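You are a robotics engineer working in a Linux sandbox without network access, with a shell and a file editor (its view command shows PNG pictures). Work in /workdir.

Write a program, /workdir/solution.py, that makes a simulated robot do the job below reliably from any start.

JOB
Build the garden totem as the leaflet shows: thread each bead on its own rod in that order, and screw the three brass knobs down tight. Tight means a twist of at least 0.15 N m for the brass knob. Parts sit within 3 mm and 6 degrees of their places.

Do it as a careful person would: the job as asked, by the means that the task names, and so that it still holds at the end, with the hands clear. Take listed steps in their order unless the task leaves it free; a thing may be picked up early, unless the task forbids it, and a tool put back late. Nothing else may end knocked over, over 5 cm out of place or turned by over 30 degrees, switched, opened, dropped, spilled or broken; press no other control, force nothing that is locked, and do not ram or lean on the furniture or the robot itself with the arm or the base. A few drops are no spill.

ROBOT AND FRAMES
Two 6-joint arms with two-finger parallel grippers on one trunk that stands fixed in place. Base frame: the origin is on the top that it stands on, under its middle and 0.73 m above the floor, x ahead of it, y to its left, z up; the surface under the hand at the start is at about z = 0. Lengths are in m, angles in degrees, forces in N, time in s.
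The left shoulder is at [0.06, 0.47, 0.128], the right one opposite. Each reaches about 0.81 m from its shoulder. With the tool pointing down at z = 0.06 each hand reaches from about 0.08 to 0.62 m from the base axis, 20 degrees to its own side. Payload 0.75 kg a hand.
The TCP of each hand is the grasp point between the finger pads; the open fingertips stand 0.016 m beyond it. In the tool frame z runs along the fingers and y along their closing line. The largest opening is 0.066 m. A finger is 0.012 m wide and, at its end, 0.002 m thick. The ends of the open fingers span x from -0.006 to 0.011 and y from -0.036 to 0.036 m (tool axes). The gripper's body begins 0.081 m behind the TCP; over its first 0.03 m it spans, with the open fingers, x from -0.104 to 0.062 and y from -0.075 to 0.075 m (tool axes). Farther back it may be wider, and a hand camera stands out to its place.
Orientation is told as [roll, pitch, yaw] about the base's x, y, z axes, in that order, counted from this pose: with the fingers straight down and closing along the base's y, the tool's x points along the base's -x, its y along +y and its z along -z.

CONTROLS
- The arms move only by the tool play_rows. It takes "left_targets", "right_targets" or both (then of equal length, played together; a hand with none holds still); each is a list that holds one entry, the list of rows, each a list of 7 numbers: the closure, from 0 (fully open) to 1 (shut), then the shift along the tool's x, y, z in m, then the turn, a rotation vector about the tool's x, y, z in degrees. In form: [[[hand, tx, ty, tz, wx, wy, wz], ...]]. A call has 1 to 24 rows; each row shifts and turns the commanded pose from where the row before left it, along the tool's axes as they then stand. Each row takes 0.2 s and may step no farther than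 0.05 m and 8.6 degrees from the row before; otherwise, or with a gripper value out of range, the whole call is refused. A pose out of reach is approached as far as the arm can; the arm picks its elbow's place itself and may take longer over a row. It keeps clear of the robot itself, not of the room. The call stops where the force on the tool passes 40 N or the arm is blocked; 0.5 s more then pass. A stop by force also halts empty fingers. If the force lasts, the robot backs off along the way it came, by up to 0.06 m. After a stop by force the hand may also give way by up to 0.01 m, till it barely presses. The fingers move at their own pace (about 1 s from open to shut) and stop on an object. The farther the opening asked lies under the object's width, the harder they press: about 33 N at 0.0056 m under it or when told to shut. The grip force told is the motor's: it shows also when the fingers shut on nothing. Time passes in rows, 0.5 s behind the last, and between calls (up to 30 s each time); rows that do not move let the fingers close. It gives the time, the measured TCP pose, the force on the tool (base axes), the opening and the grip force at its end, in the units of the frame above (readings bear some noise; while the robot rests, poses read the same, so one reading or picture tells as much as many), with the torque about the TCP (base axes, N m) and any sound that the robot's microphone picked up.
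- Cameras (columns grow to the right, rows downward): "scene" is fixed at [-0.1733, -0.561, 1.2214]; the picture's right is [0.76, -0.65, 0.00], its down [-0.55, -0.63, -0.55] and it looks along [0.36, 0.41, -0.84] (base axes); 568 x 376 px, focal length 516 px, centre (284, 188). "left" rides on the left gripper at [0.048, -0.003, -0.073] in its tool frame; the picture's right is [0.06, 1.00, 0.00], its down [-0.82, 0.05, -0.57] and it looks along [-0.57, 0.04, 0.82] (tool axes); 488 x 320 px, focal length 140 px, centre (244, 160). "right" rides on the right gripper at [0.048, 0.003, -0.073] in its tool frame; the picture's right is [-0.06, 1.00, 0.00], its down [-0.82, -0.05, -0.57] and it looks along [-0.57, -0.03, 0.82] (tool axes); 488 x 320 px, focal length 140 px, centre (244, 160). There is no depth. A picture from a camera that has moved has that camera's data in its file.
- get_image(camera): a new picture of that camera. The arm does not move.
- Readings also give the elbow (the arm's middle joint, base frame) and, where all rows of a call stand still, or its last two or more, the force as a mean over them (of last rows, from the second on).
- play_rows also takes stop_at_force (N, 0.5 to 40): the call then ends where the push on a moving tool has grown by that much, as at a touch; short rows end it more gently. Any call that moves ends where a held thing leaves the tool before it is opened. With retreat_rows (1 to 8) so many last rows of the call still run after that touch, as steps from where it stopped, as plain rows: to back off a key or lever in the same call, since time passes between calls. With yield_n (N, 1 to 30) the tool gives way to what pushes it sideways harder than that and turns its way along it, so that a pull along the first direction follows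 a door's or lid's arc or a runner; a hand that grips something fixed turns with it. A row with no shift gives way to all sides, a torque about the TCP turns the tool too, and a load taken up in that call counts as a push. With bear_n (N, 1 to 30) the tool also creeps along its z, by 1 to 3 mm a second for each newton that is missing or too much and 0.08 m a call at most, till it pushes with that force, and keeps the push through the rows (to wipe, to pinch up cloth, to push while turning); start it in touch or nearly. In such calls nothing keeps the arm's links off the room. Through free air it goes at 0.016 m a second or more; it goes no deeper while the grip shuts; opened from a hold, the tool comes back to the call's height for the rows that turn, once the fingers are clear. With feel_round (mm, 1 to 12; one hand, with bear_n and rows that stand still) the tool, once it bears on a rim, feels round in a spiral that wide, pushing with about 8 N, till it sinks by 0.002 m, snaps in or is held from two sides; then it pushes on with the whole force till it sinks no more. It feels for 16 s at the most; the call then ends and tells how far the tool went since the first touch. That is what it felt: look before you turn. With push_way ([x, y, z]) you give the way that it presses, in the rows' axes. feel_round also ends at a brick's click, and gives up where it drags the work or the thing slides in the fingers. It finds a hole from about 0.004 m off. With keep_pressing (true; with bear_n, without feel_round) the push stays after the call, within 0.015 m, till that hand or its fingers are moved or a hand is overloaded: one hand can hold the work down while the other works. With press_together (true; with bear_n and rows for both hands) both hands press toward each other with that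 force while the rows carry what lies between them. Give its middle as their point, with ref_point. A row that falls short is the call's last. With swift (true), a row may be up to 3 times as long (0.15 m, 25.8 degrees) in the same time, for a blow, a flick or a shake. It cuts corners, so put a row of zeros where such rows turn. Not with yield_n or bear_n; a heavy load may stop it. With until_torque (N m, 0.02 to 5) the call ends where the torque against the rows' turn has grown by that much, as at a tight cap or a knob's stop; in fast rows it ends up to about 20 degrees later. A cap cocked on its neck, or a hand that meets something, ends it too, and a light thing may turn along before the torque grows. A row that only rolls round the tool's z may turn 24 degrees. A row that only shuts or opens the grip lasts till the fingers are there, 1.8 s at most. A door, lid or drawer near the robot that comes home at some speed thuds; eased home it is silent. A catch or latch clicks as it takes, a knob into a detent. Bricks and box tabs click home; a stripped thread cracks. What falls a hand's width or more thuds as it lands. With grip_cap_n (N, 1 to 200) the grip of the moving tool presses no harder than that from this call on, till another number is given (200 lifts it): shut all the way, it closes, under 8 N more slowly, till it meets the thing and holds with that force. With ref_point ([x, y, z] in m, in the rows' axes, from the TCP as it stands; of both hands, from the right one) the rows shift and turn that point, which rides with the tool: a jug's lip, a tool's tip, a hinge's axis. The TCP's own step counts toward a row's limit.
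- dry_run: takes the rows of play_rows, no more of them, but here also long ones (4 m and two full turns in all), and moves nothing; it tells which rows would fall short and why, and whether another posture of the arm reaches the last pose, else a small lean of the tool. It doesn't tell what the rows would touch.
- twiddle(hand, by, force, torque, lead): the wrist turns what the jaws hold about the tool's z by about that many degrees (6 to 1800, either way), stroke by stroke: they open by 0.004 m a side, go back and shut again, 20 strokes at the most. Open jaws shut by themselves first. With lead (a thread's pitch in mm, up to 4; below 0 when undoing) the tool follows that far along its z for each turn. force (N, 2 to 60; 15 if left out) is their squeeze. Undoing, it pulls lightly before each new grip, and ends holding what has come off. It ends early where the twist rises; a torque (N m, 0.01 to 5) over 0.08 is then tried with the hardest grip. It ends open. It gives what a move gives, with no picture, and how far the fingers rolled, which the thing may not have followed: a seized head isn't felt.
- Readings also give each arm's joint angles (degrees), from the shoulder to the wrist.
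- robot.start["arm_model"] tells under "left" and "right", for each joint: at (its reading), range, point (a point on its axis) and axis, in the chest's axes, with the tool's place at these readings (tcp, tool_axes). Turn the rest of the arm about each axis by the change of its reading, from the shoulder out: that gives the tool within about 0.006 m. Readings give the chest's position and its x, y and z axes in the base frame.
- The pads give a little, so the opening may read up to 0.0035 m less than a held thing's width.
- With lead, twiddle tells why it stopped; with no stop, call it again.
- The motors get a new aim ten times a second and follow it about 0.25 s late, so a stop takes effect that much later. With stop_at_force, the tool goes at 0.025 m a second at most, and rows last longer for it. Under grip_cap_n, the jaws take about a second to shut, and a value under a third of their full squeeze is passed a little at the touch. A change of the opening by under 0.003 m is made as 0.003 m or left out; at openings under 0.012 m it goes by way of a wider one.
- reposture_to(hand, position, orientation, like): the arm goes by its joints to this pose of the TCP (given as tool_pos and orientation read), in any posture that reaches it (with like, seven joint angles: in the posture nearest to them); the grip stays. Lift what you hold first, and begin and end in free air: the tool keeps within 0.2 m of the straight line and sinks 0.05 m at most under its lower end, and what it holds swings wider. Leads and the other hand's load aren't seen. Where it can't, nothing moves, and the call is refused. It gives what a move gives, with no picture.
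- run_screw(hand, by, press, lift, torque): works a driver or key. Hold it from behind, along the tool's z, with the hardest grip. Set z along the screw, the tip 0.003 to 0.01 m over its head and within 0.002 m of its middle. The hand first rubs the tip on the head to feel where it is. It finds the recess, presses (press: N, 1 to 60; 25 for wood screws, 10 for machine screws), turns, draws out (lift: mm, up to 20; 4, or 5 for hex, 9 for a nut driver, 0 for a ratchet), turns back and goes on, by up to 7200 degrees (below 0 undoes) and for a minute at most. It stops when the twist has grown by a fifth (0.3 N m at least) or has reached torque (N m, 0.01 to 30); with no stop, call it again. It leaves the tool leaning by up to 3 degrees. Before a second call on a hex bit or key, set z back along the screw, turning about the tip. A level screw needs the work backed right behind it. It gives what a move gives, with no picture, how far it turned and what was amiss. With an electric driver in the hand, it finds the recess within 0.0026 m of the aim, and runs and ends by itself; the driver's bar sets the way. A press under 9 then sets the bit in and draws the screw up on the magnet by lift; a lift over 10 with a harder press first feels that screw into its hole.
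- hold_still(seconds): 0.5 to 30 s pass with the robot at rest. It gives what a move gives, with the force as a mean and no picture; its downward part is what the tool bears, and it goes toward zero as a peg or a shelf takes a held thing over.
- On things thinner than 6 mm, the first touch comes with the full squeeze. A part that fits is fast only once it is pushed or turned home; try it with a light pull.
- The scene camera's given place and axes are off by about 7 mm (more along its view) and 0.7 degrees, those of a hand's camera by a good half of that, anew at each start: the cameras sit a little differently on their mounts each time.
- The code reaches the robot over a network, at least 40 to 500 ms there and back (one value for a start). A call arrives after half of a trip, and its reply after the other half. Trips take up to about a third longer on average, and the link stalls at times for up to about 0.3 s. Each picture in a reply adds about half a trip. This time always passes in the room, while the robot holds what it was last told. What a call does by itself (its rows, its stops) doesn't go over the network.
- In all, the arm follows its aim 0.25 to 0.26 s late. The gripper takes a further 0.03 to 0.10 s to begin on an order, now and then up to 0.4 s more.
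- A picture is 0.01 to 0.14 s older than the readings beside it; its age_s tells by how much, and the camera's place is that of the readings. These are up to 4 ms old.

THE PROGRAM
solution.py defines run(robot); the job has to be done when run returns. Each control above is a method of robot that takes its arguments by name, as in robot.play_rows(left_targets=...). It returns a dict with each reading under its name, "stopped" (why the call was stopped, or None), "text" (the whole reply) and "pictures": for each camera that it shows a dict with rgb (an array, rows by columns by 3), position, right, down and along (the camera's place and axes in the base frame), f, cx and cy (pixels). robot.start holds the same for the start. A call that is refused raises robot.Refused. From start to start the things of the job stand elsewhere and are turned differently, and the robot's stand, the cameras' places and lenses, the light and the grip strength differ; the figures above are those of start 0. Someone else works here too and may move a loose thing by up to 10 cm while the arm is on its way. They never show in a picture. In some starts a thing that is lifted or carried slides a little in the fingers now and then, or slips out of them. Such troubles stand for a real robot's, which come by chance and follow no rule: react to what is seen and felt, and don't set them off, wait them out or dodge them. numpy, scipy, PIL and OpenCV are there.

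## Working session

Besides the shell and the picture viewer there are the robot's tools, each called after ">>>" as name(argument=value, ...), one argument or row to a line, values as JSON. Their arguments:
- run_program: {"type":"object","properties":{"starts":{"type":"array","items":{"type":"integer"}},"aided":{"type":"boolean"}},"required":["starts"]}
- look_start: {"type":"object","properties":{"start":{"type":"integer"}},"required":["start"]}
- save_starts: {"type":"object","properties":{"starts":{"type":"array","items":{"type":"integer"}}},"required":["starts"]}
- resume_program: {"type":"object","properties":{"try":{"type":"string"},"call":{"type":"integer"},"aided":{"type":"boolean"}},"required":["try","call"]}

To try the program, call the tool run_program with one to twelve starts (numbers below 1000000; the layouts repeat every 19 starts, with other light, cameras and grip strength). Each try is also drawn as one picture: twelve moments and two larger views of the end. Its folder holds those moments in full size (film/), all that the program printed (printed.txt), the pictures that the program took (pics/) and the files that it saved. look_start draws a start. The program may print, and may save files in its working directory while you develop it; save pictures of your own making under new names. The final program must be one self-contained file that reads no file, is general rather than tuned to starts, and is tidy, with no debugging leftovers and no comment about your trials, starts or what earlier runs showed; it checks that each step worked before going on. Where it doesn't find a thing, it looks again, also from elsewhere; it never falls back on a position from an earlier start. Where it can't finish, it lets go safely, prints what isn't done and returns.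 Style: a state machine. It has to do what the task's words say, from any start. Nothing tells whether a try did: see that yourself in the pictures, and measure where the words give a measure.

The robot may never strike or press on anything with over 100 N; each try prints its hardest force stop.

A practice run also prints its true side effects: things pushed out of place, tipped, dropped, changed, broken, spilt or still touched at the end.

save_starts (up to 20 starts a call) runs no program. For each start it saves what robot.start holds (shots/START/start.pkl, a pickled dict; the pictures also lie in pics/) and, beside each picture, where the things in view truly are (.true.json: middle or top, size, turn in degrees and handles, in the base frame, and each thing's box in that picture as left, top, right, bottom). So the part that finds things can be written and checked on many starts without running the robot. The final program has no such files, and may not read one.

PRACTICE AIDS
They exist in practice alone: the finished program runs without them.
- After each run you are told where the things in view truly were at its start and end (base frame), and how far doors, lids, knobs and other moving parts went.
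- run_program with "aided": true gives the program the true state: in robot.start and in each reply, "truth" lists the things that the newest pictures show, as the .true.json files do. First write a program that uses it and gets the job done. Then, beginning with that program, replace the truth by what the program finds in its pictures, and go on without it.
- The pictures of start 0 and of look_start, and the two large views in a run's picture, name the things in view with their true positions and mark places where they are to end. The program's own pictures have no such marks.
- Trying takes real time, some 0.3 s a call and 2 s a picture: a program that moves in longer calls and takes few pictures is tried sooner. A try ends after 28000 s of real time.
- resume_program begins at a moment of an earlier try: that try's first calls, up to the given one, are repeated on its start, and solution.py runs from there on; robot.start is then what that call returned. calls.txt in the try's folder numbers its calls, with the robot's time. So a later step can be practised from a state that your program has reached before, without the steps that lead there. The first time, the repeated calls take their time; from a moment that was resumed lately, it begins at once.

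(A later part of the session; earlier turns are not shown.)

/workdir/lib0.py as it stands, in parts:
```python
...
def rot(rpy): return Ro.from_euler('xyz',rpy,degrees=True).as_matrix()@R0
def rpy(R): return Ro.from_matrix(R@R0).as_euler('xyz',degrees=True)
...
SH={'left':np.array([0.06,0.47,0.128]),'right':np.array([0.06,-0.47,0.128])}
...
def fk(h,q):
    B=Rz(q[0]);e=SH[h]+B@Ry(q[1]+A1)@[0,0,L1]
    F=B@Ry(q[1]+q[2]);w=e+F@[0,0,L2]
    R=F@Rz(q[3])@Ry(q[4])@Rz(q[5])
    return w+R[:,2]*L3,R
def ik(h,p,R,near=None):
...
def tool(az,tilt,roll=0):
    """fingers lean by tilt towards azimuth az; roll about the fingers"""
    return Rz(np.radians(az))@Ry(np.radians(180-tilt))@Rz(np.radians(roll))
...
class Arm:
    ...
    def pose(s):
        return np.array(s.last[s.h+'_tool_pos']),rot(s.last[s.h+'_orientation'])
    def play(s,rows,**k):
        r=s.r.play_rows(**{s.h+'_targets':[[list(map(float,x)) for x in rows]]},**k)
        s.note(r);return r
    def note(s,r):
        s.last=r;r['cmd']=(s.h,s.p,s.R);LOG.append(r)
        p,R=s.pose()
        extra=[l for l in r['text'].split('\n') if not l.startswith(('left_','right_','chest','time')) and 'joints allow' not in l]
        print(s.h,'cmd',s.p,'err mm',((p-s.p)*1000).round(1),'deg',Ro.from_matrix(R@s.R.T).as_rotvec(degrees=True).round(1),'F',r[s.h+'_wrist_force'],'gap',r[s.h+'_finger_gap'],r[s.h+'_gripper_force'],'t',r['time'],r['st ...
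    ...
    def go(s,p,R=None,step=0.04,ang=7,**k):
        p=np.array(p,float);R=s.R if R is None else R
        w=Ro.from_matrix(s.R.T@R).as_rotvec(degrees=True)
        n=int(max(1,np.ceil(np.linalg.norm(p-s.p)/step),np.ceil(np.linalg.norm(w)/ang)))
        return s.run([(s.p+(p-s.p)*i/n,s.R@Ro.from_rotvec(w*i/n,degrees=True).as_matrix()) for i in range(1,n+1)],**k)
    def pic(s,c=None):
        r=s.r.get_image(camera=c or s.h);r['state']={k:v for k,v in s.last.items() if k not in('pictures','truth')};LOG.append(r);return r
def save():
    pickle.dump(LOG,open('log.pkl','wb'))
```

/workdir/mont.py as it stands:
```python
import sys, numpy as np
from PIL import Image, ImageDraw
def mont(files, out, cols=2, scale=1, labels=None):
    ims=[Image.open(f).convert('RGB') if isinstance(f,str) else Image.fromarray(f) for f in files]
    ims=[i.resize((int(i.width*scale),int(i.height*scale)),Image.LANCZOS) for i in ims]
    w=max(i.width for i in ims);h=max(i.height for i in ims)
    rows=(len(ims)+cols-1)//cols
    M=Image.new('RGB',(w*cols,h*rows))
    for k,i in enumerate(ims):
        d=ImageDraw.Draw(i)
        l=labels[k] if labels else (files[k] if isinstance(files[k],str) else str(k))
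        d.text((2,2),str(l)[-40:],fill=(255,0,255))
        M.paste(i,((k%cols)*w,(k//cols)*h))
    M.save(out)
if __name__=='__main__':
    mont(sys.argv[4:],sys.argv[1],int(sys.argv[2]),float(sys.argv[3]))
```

View /workdir/v/a.png

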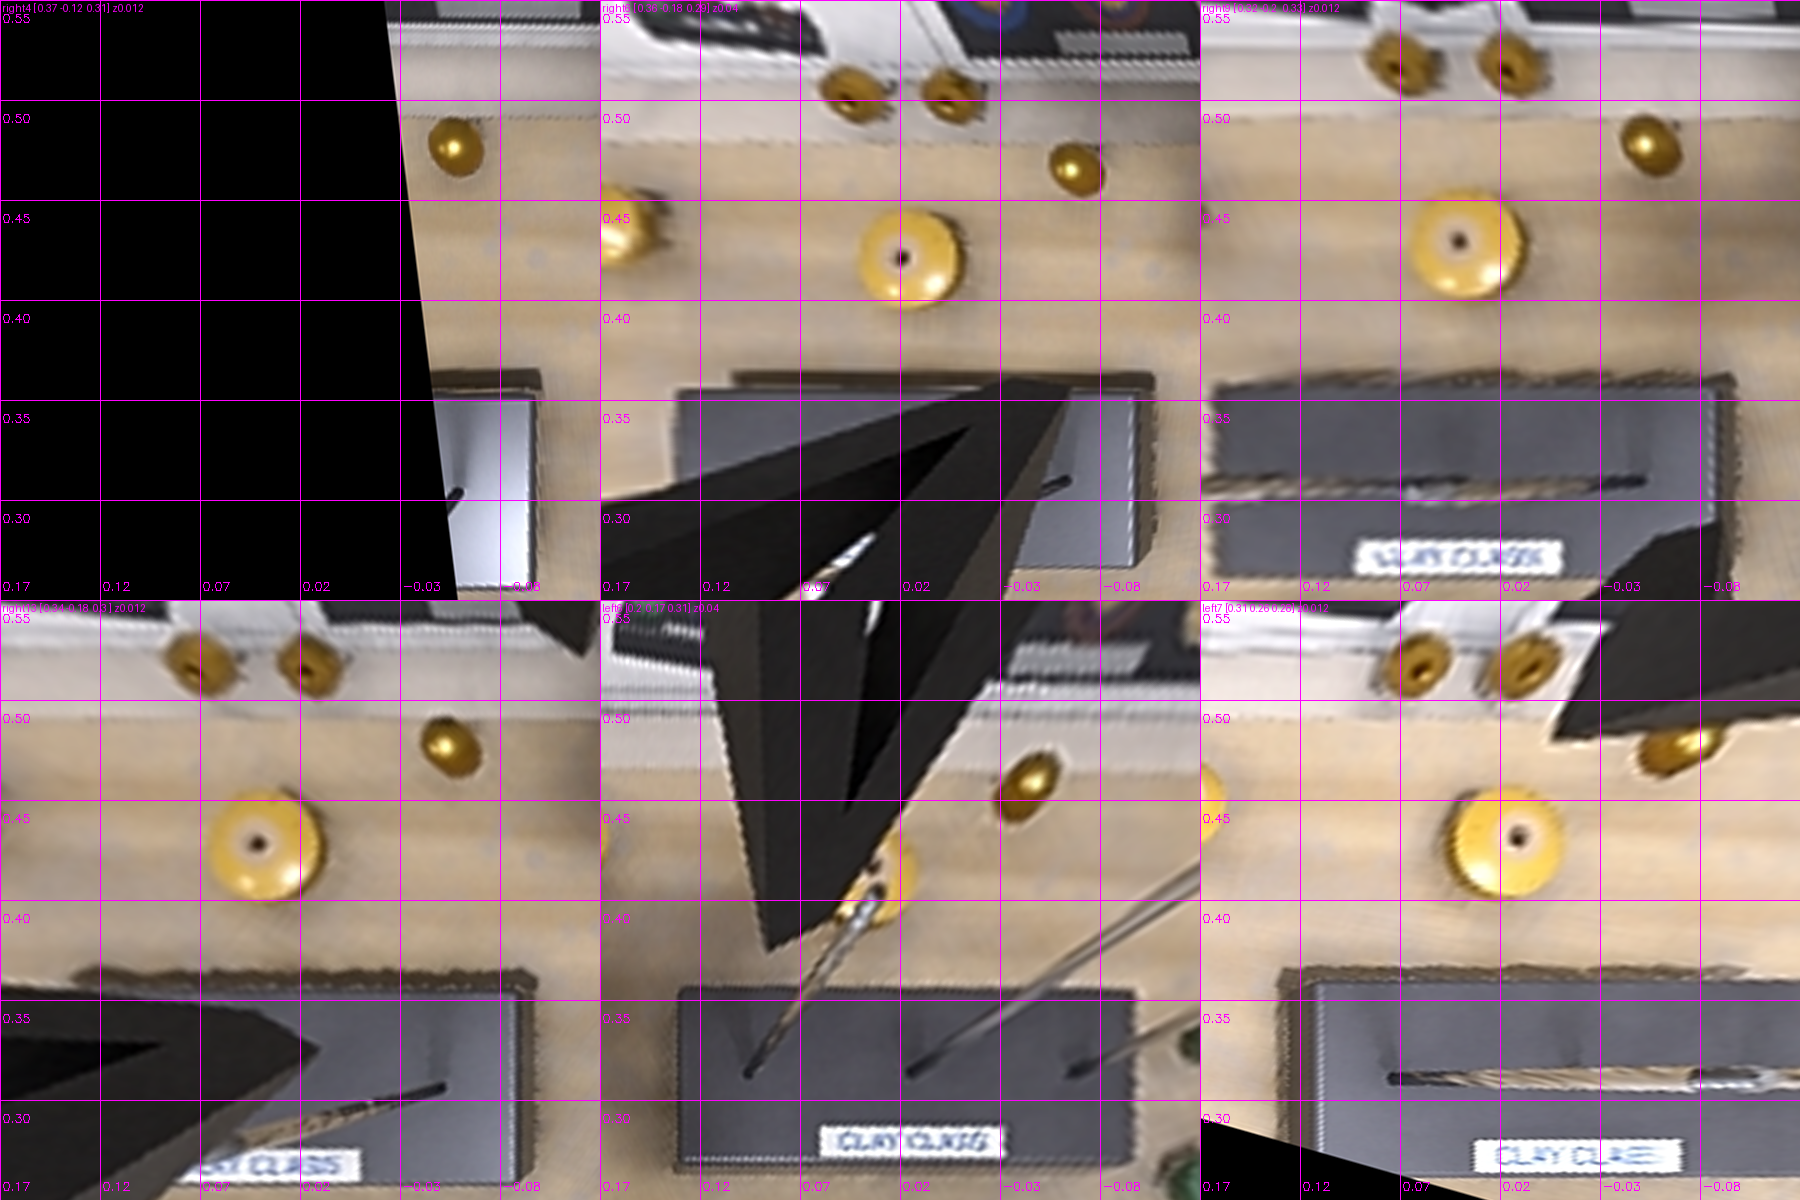

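```bash
cd /workdir; cat > lib1.py <<'E'
CAL={'right':np.r_[np.radians([-0.0,-0.27,0.12,-0.59,0.33,-3.19])],'left':np.radians([0.65,-0.93,0.82,-2.87,-1.26,-1.02])}
def qmeas(a):
    return ik(a.h,*a.pose())
def true_pose(a):
    return fk(a.h,qmeas(a)+CAL[a.h])
def qfor(a,p,R):
    q=ik(a.h,np.array(p,float),R)
    assert q is not None,(p,'unreachable')
    return q-CAL[a.h]
def jump(a,p,R):
    q=qfor(a,p,R);P,Q=fk(a.h,q)
    like=np.degrees(q)*([-1,1,1,-1,1,-1] if a.h=='left' else 1)
    r=a.r.reposture_to(hand=a.h,position=[float(x) for x in P],orientation=[float(x) for x in rpy(Q)],like=[float(x) for x in np.insert(like,2,0)])
    a.p,a.R=P,Q;a.note(r)
    print('   q',np.degrees(q).round(0),'dq',np.degrees(q-qmeas(a)).round(2))
    return q
def line(a,p,R=None,**k):
    if R is None: R=fk(a.h,ik(a.h,a.p,a.R)+CAL[a.h])[1]
    return a.go(*fk(a.h,qfor(a,p,R)),**k)
def azim(h,p): return np.degrees(np.arctan2(p[1]-SH[h][1],p[0]-SH[h][0]))
E
cat > exp2.py <<'E'
def dither(a,q,amp,n):
    b=np.radians([0.25,0.8,0.6,0.25,0.3,0.4])
    poses=[]
    for i in range(n):
        poses.append(fk(a.h,q+b*(amp+(0.8-amp)*i/(n-1))*(-1)**i))
    poses.append(fk(a.h,q))
    a.run(poses)
    print('   dither',amp,n,np.degrees(q-qmeas(a)).round(2))
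def run(robot):
    L=Arm(robot,'left');A=Arm(robot,'right')
    jump(L,[0.25,0.42,0.26],rot([0,0,0]))
    jump(A,[0.3,-0.2,0.26],tool(45,20))
    for p,az,t,amp,n in [([0.311,-0.065,0.20],58,35,2.5,10),([0.311,-0.065,0.19],20,35,2,10),([0.311,0.015,0.215],62,40,3,16),([0.311,0.095,0.2],66,40,2,20)]:
        up=np.array(p);up[2]=0.23
        line(A,up,tool(az,t))
        q=jump(A,p,tool(az,t));dither(A,q,amp,n);A.pic()
        up=np.array(p);up[2]=0.23
        line(A,up)
    # knobs
    jump(A,[0.42,-0.12,0.22],tool(40,30))
    for p,az,t in [([0.46,-0.03,0.09],20,35),([0.485,0.03,0.05],10,35),([0.47,-0.058,0.045],30,35)]:
        line(A,p,tool(az,t));A.pic()
    line(A,[0.43,-0.15,0.1],tool(30,35))
    for p,az,t in [([0.426,-0.275,0.05],20,35),([0.341,-0.165,0.06],40,30),([0.287,-0.238,0.06],40,30),([0.34,-0.361,0.06],20,20)]:
        line(A,np.array(p)+[0,0,0.03],tool(az,t))
        line(A,p,tool(az,t));A.pic()
        line(A,np.array(p)+[0,0,0.03],tool(az,t))
    line(A,[0.3,-0.3,0.2],tool(30,0))
    A.pic()
    for g in [0.3,0.6,1]:
        A.g=g;A.play([[g,0,0,0,0,0,0]]);A.pic()
    save()
E
cat lib0.py lib1.py exp2.py > solution.py
```

```text
(no output)
```

>>> run_program(
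  starts=[3],
)

```text
start 3: the program crashed; ended at 6 s after 5 calls; force stops 0; side effects: none; picture: runs/004_start3/film.png
truly, at the start (base frame, m): totem base middle [0.31, 0.015, 0.101], turned -90.0 degrees; disc bead middle [0.35, 0.349, 0.021], turned 90.0 degrees; round bead middle [0.222, -0.265, 0.026], turned 70.0 degrees; tapered bead middle [0.287, -0.238, 0.024], turned 175.0 degrees; disc bead middle [0.506, 0.302, 0.015], turned -99.0 degrees; barrel bead middle [0.187, 0.27, 0.015], turned 90.0 degrees; barrel bead middle [0.26, 0.267, 0.025], turned 90.0 degrees; disc bead middle [0.423, 0.027, 0.021], turned -132.0 degrees; round bead middle [0.26, -0.155, 0.026], turned 90.0 degrees; tapered bead middle [0.259, 0.333, 0.024], turned 46.0 degrees; disc bead middle [0.426, -0.275, 0.021], turned 57.0 degrees; round bead middle [0.34, -0.361, 0.026], turned 179.0 degrees; round bead middle [0.35, 0.267, 0.026], turned 90.0 degrees; disc bead middle [0.412, 0.256, 0.021], turned 0.0 degrees; tapered bead middle [0.395, -0.382, 0.014], turned 2.0 degrees; barrel bead middle [0.341, -0.165, 0.025], turned -146.0 degrees
truly, at the end (base frame, m): totem base middle [0.31, 0.015, 0.101], turned -90.0 degrees; disc bead middle [0.35, 0.349, 0.021], turned 90.0 degrees; round bead middle [0.222, -0.265, 0.026], turned 70.0 degrees; tapered bead middle [0.287, -0.238, 0.024], turned 175.0 degrees; disc bead middle [0.506, 0.302, 0.015], turned -99.0 degrees; barrel bead middle [0.187, 0.27, 0.015], turned 90.0 degrees; barrel bead middle [0.26, 0.267, 0.025], turned 90.0 degrees; disc bead middle [0.423, 0.027, 0.021], turned -132.0 degrees; round bead middle [0.26, -0.155, 0.026], turned 90.0 degrees; tapered bead middle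 [0.259, 0.333, 0.024], turned 46.0 degrees; round bead middle [0.35, 0.267, 0.026], turned 90.0 degrees; disc bead middle [0.412, 0.256, 0.021], turned 0.0 degrees; tapered bead middle [0.395, -0.382, 0.014], turned 2.0 degrees; barrel bead middle [0.341, -0.165, 0.025], turned -146.0 degrees; tapered bead middle [0.44, 0.185, 0.024], turned 90.0 degrees; brass knob middle [0.517, 0.011, 0.012], turned 160.0 degrees
left cmd [0.252  0.4274 0.2613] err mm [ 4.1 -2.1 -3.1] deg [-0.1  0.6 -0.1] F [2.5, -1.1, 1.8] gap 0.0659 0.0 t 1.4 None []
   q [-15. -29. 111.   3.  99. -14.] dq [ 0.05 -1.1   0.15  0.22  0.43  0.01]
right cmd [ 0.2999 -0.1971  0.2594] err mm [  2.    3.3 -10.3] deg [-1.5  1.3 -0. ] F [3.9, 4.3, 2.9] gap 0.0659 0.1 t 3.4 None []
   q [ 49. -12. 100.  -1.  72.   8.] dq [-0.14 -1.91  0.37  0.07 -0.45 -0.16]
right cmd [ 0.3107 -0.0626  0.2293] err mm [-2.  -4.9 -8.2] deg [-1.3  0.8 -0.6] F [-2.8, -4.1, -2.2] gap 0.0659 0.1 t 4.9 None []
right cmd [ 0.3107 -0.0628  0.1993] err mm [-0.2 -0.   0. ] deg [-0.4  0.2 -0.3] F [0.4, -0.1, 2.5] gap 0.0659 0.1 t 6.0 None []
   q [ 58.   2. 100.   0.  43.   4.] dq [-0.12 -0.18  0.42  0.36 -0.71 -0.61]
Traceback (most recent call last):
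  File "solution.py", line 100, in run
    q=jump(A,p,tool(az,t));dither(A,q,amp,n);A.pic()
                           ~~~~~~^^^^^^^^^^^
  File "solution.py", line 91, in dither
    a.run(poses)
    ~~~~~^^^^^^^
  File "solution.py", line 54, in run
    for i in range(0,len(poses),24): r=s.play(s.rows(poses[i:i+24]),**k)
                                       ~~~~~~^^^^^^^^^^^^^^^^^^^^^^^^^^^
  File "solution.py", line 41, in play
    r=s.r.play_rows(**{s.h+'_targets':[[list(map(float,x)) for x in rows]]},**k)
Refused: row 2 steps farther than a row can; nothing moved
```

```bash
cd /workdir; head -32 runs/004*/printed.txt | cut -c1-170; python3 mont.py v/a.png 2 2 $(ls runs/004*/pics/*right.png | sed -n 2,7p);  python3 mont.py v/b.png 2 2 $(ls runs/004*/pics/*right.png | sed -n 8,13p)
```

```text
left cmd [0.252  0.4274 0.2613] err mm [ 4.1 -2.1 -3.1] deg [-0.1  0.6 -0.1] F [2.5, -1.1, 1.8] gap 0.0659 0.0 t 1.4 None []
   q [-15. -29. 111.   3.  99. -14.] dq [ 0.05 -1.1   0.15  0.22  0.43  0.01]
right cmd [ 0.2999 -0.1971  0.2594] err mm [  2.    3.3 -10.3] deg [-1.5  1.3 -0. ] F [3.9, 4.3, 2.9] gap 0.0659 0.1 t 3.4 None []
   q [ 49. -12. 100.  -1.  72.   8.] dq [-0.14 -1.91  0.37  0.07 -0.45 -0.16]
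right cmd [ 0.3107 -0.0626  0.2293] err mm [-2.  -4.9 -8.2] deg [-1.3  0.8 -0.6] F [-2.8, -4.1, -2.2] gap 0.0659 0.1 t 4.9 None []
right cmd [ 0.3107 -0.0628  0.1993] err mm [-0.2 -0.   0. ] deg [-0.4  0.2 -0.3] F [0.4, -0.1, 2.5] gap 0.0659 0.1 t 6.0 None []
   q [ 58.   2. 100.   0.  43.   4.] dq [-0.12 -0.18  0.42  0.36 -0.71 -0.61]
Traceback (most recent call last):
  File "solution.py", line 100, in run
    q=jump(A,p,tool(az,t));dither(A,q,amp,n);A.pic()
                           ~~~~~~^^^^^^^^^^^
  File "solution.py", line 91, in dither
    a.run(poses)
    ~~~~~^^^^^^^
  File "solution.py", line 54, in run
    for i in range(0,len(poses),24): r=s.play(s.rows(poses[i:i+24]),**k)
                                       ~~~~~~^^^^^^^^^^^^^^^^^^^^^^^^^^^
  File "solution.py", line 41, in play
    r=s.r.play_rows(**{s.h+'_targets':[[list(map(float,x)) for x in rows]]},**k)
Refused: row 2 steps farther than a row can; nothing movedTraceback (most recent call last):
  File "/workdir/mont.py", line 16, in <module>
    mont(sys.argv[4:],sys.argv[1],int(sys.argv[2]),float(sys.argv[3]))
    ~~~~^^^^^^^^^^^^^^^^^^^^^^^^^^^^^^^^^^^^^^^^^^^^^^^^^^^^^^^^^^^^^^
  File "/workdir/mont.py", line 6, in mont
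    w=max(i.width for i in ims);h=max(i.height for i in ims)
ValueError: max() iterable argument is empty
Traceback (most recent call last):
  File "/workdir/mont.py", line 16, in <module>
    mont(sys.argv[4:],sys.argv[1],int(sys.argv[2]),float(sys.argv[3]))
    ~~~~^^^^^^^^^^^^^^^^^^^^^^^^^^^^^^^^^^^^^^^^^^^^^^^^^^^^^^^^^^^^^^
  File "/workdir/mont.py", line 6, in mont
    w=max(i.width for i in ims);h=max(i.height for i in ims)
ValueError: max() iterable argument is empty
```

View /workdir/v/a.png

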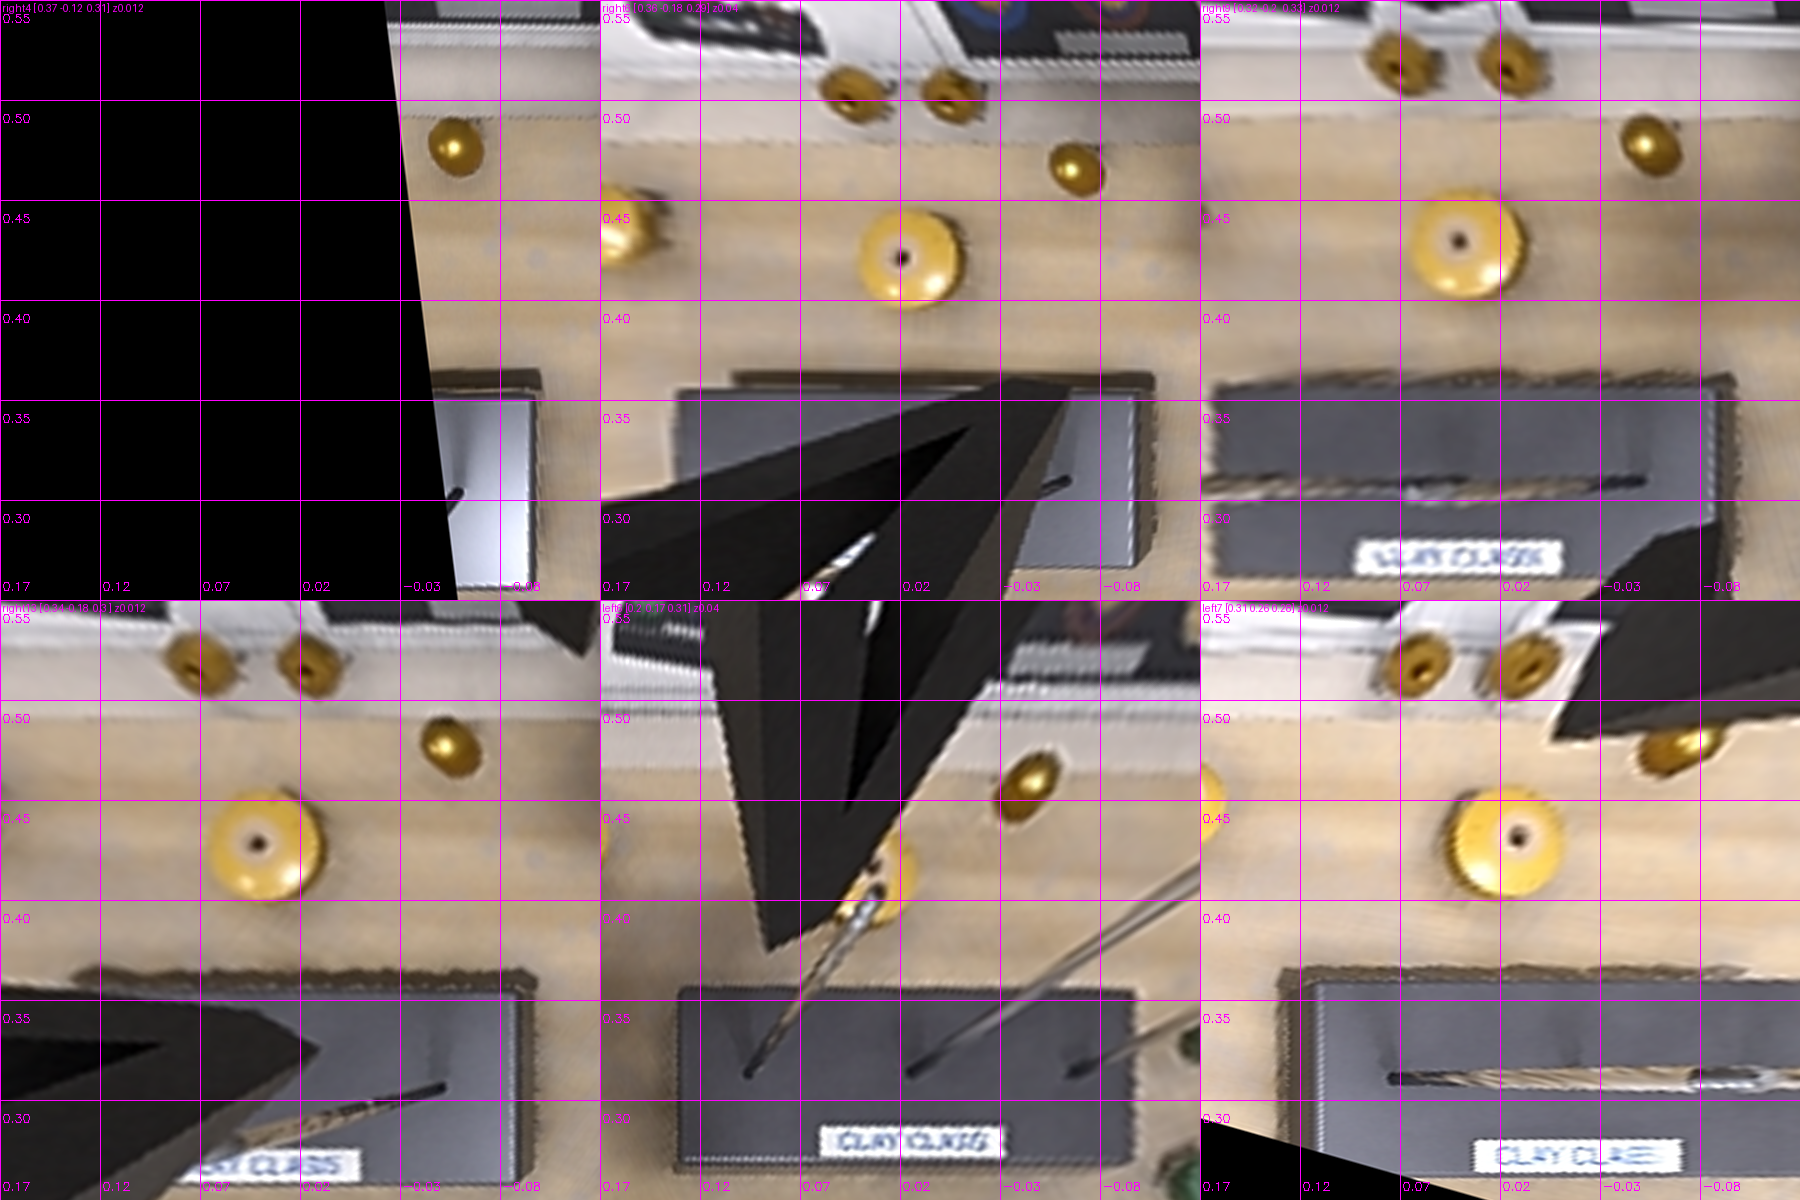

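```bash
cd /workdir; sed -i 's/b=np.radians(\[0.25,0.8,0.6,0.25,0.3,0.4\])/b=np.radians([0.25,0.8,-0.6,0.25,-0.3,0.4])/' exp2.py; cat lib0.py lib1.py exp2.py > solution.py
```

```text
(no output)
```

>>> run_program(
  starts=[3],
  aided=true,
)

```text
start 3: the program ran to its end; ended at 64 s after 54 calls; force stops 0; side effects: none; picture: runs/005_start3/film.png
truly, at the start (base frame, m): totem base middle [0.31, 0.015, 0.101], turned -90.0 degrees; disc bead middle [0.35, 0.349, 0.021], turned 90.0 degrees; round bead middle [0.222, -0.265, 0.026], turned 70.0 degrees; tapered bead middle [0.287, -0.238, 0.024], turned 175.0 degrees; disc bead middle [0.506, 0.302, 0.015], turned -99.0 degrees; barrel bead middle [0.187, 0.27, 0.015], turned 90.0 degrees; barrel bead middle [0.26, 0.267, 0.025], turned 90.0 degrees; disc bead middle [0.423, 0.027, 0.021], turned -132.0 degrees; round bead middle [0.26, -0.155, 0.026], turned 90.0 degrees; tapered bead middle [0.259, 0.333, 0.024], turned 46.0 degrees; disc bead middle [0.426, -0.275, 0.021], turned 57.0 degrees; round bead middle [0.34, -0.361, 0.026], turned 179.0 degrees; round bead middle [0.35, 0.267, 0.026], turned 90.0 degrees; disc bead middle [0.412, 0.256, 0.021], turned 0.0 degrees; tapered bead middle [0.395, -0.382, 0.014], turned 2.0 degrees; barrel bead middle [0.341, -0.165, 0.025], turned -146.0 degrees
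truly, at the end (base frame, m): totem base middle [0.31, 0.015, 0.101], turned -90.0 degrees; disc bead middle [0.35, 0.349, 0.021], turned 90.0 degrees; round bead middle [0.222, -0.265, 0.026], turned 70.0 degrees; tapered bead middle [0.287, -0.238, 0.024], turned 175.0 degrees; disc bead middle [0.506, 0.302, 0.015], turned -99.0 degrees; barrel bead middle [0.187, 0.27, 0.015], turned 90.0 degrees; barrel bead middle [0.26, 0.267, 0.025], turned 90.0 degrees; disc bead middle [0.423, 0.027, 0.021], turned -132.0 degrees; round bead middle [0.26, -0.155, 0.026], turned 90.0 degrees; tapered bead middle [0.259, 0.333, 0.024], turned 45.0 degrees; disc bead middle [0.426, -0.275, 0.021], turned 57.0 degrees; round bead middle [0.34, -0.361, 0.026], turned 179.0 degrees; round bead middle [0.35, 0.267, 0.026], turned 90.0 degrees; disc bead middle [0.412, 0.256, 0.021], turned 0.0 degrees; tapered bead middle [0.395, -0.382, 0.014], turned 2.0 degrees; barrel bead middle [0.341, -0.165, 0.025], turned -146.0 degrees
ight cmd [0.484  0.0318 0.0472] err mm [ -0.1  -3.8 -11.2] deg [-1.   1.   0.3] F [-5.1, -8.5, 0.5] gap 0.0659 0.1 t 39.5 None []
right cmd [ 0.4697 -0.0564  0.0433] err mm [ -1.2   6.  -10.8] deg [-0.5  0.6 -0.1] F [3.9, 7.1, 5.6] gap 0.0659 0.1 t 41.2 None []
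right cmd [ 0.4301 -0.1482  0.0988] err mm [ -0.6   0.6 -19.1] deg [-1.7  1.7 -0.2] F [2.7, 3.9, 0.1] gap 0.0659 0.1 t 42.9 None []
right cmd [ 0.4266 -0.2735  0.0792] err mm [ -2.2   1.3 -12.8] deg [-1.4  2.1 -0.1] F [4.9, 1.8, -0.6] gap 0.0659 0.2 t 44.4 None []
right cmd [ 0.4265 -0.2736  0.0491] err mm [-0.4  0.4  1.6] deg [ 0.2  0.2 -0.1] F [1.1, 1.1, 2.4] gap 0.0659 0.0 t 45.4 None []
right cmd [ 0.4266 -0.2735  0.0792] err mm [ -5.9  -3.7 -18.5] deg [-1.3  2.3 -0.1] F [-0.8, -1.0, -3.1] gap 0.0659 0.0 t 46.6 None []
right cmd [ 0.3411 -0.1632  0.0892] err mm [ -2.4  -7.7 -11.8] deg [-1.5  1.  -0.4] F [-2.3, -1.8, -2.1] gap 0.0659 0.0 t 48.1 None []
right cmd [ 0.3411 -0.1634  0.0591] err mm [ 0.6 -1.6  2.4] deg [-0.2  0.1 -0.2] F [1.0, 0.2, 2.3] gap 0.0659 0.0 t 49.0 None []
right cmd [ 0.3411 -0.1632  0.0892] err mm [ -4.   -6.7 -18.1] deg [-2.1  1.7 -0.2] F [0.0, 0.7, -3.5] gap 0.0659 0.0 t 50.4 None []
right cmd [ 0.2872 -0.2362  0.0896] err mm [-0.7  0.5 -7.6] deg [-1.3  1.  -0.1] F [3.4, 4.8, -0.2] gap 0.0659 0.0 t 51.8 None []
right cmd [ 0.2873 -0.2364  0.0596] err mm [-0.1  0.7  3.4] deg [-0.2  0.  -0. ] F [0.2, 0.0, 2.2] gap 0.0659 0.0 t 52.7 None []
right cmd [ 0.2872 -0.2362  0.0896] err mm [ -3.4  -4.3 -13.5] deg [-1.7  1.4 -0.2] F [0.9, 0.2, -3.2] gap 0.0659 0.0 t 54.0 None []
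right cmd [ 0.341  -0.3592  0.0896] err mm [-5.8 -1.  -7.8] deg [-0.2  1.   0.3] F [-3.2, -0.6, -1.5] gap 0.0659 0.1 t 55.6 None []
right cmd [ 0.341  -0.3594  0.0596] err mm [0.6 1.3 1. ] deg [-0.1 -0.  -0.2] F [1.1, -0.1, 1.7] gap 0.0659 0.0 t 56.6 None []
right cmd [ 0.341  -0.3592  0.0896] err mm [ -6.4  -2.1 -14.2] deg [-1.1  1.9 -0.2] F [-0.4, -1.3, -2.6] gap 0.0659 0.1 t 57.8 None []
right cmd [ 0.3004 -0.2972  0.1992] err mm [-1.2 -1.6 -5.6] deg [-0.4  0.2 -0.1] F [-3.1, -2.6, -1.6] gap 0.0659 0.0 t 59.3 None []
right cmd [ 0.3004 -0.2972  0.1992] err mm [-1.4 -1.2 -4.2] deg [-0.5  0.3 -0.1] F [-3.0, -2.6, -2.6] gap 0.0461 0.1 t 60.7 None []
right cmd [ 0.3004 -0.2972  0.1992] err mm [-1.3 -0.9 -3.9] deg [-0.5  0.3 -0. ] F [-2.7, -2.7, -1.7] gap 0.0259 0.0 t 62.1 None []
right cmd [ 0.3004 -0.2972  0.1992] err mm [-1.1 -0.5 -3.7] deg [-0.5  0.3 -0. ] F [-2.0, -2.0, -1.7] gap 0.0 25.3 t 63.5 None []
```

```bash
cd /workdir; grep -E '^   ' runs/005*/printed.txt | cut -c1-170; python3 mont.py v/a.png 2 2 $(ls runs/005*/pics/*right.png | sed -n 2,7p);  python3 mont.py v/b.png 2 2 $(ls runs/005*/pics/*right.png | sed -n 8,13p)
```

```text
   q [-15. -29. 111.   3.  99. -14.] dq [ 0.05 -1.1   0.15  0.22  0.43  0.01]
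   q [ 49. -12. 100.  -1.  72.   8.] dq [-0.14 -1.91  0.37  0.07 -0.45 -0.16]
   q [ 58.   2. 100.   0.  43.   4.] dq [-0.12 -0.18  0.42  0.36 -0.71 -0.61]
   dither 2.5 10 [ 0.1  -1.14 -0.4  -0.14 -0.24  0.21]
   q [ 69.   8.  94. -30.  57.  64.] dq [-0.07 -0.17  0.38 -0.34 -0.46  0.19]
   dither 2 10 [-0.05 -1.11 -0.16 -0.05 -0.27 -0.01]
   q [63. 12. 86. -0. 42.  4.] dq [-0.03 -0.01 -0.18 -0.06 -0.05 -0.12]
   dither 3 16 [ 0.08 -1.28 -0.55 -0.11 -0.23  0.05]
   q [66. 27. 65.  1. 47.  3.] dq [ 0.08 -0.42  0.26  0.05 -0.5  -0.09]
   dither 2 20 [-0.04 -1.19 -0.62  0.47 -0.08 -0.3 ]
   q [45.  9. 86. -3. 55. 10.] dq [-0.15 -2.45  0.34 -0.2  -0.03  0.14]
```

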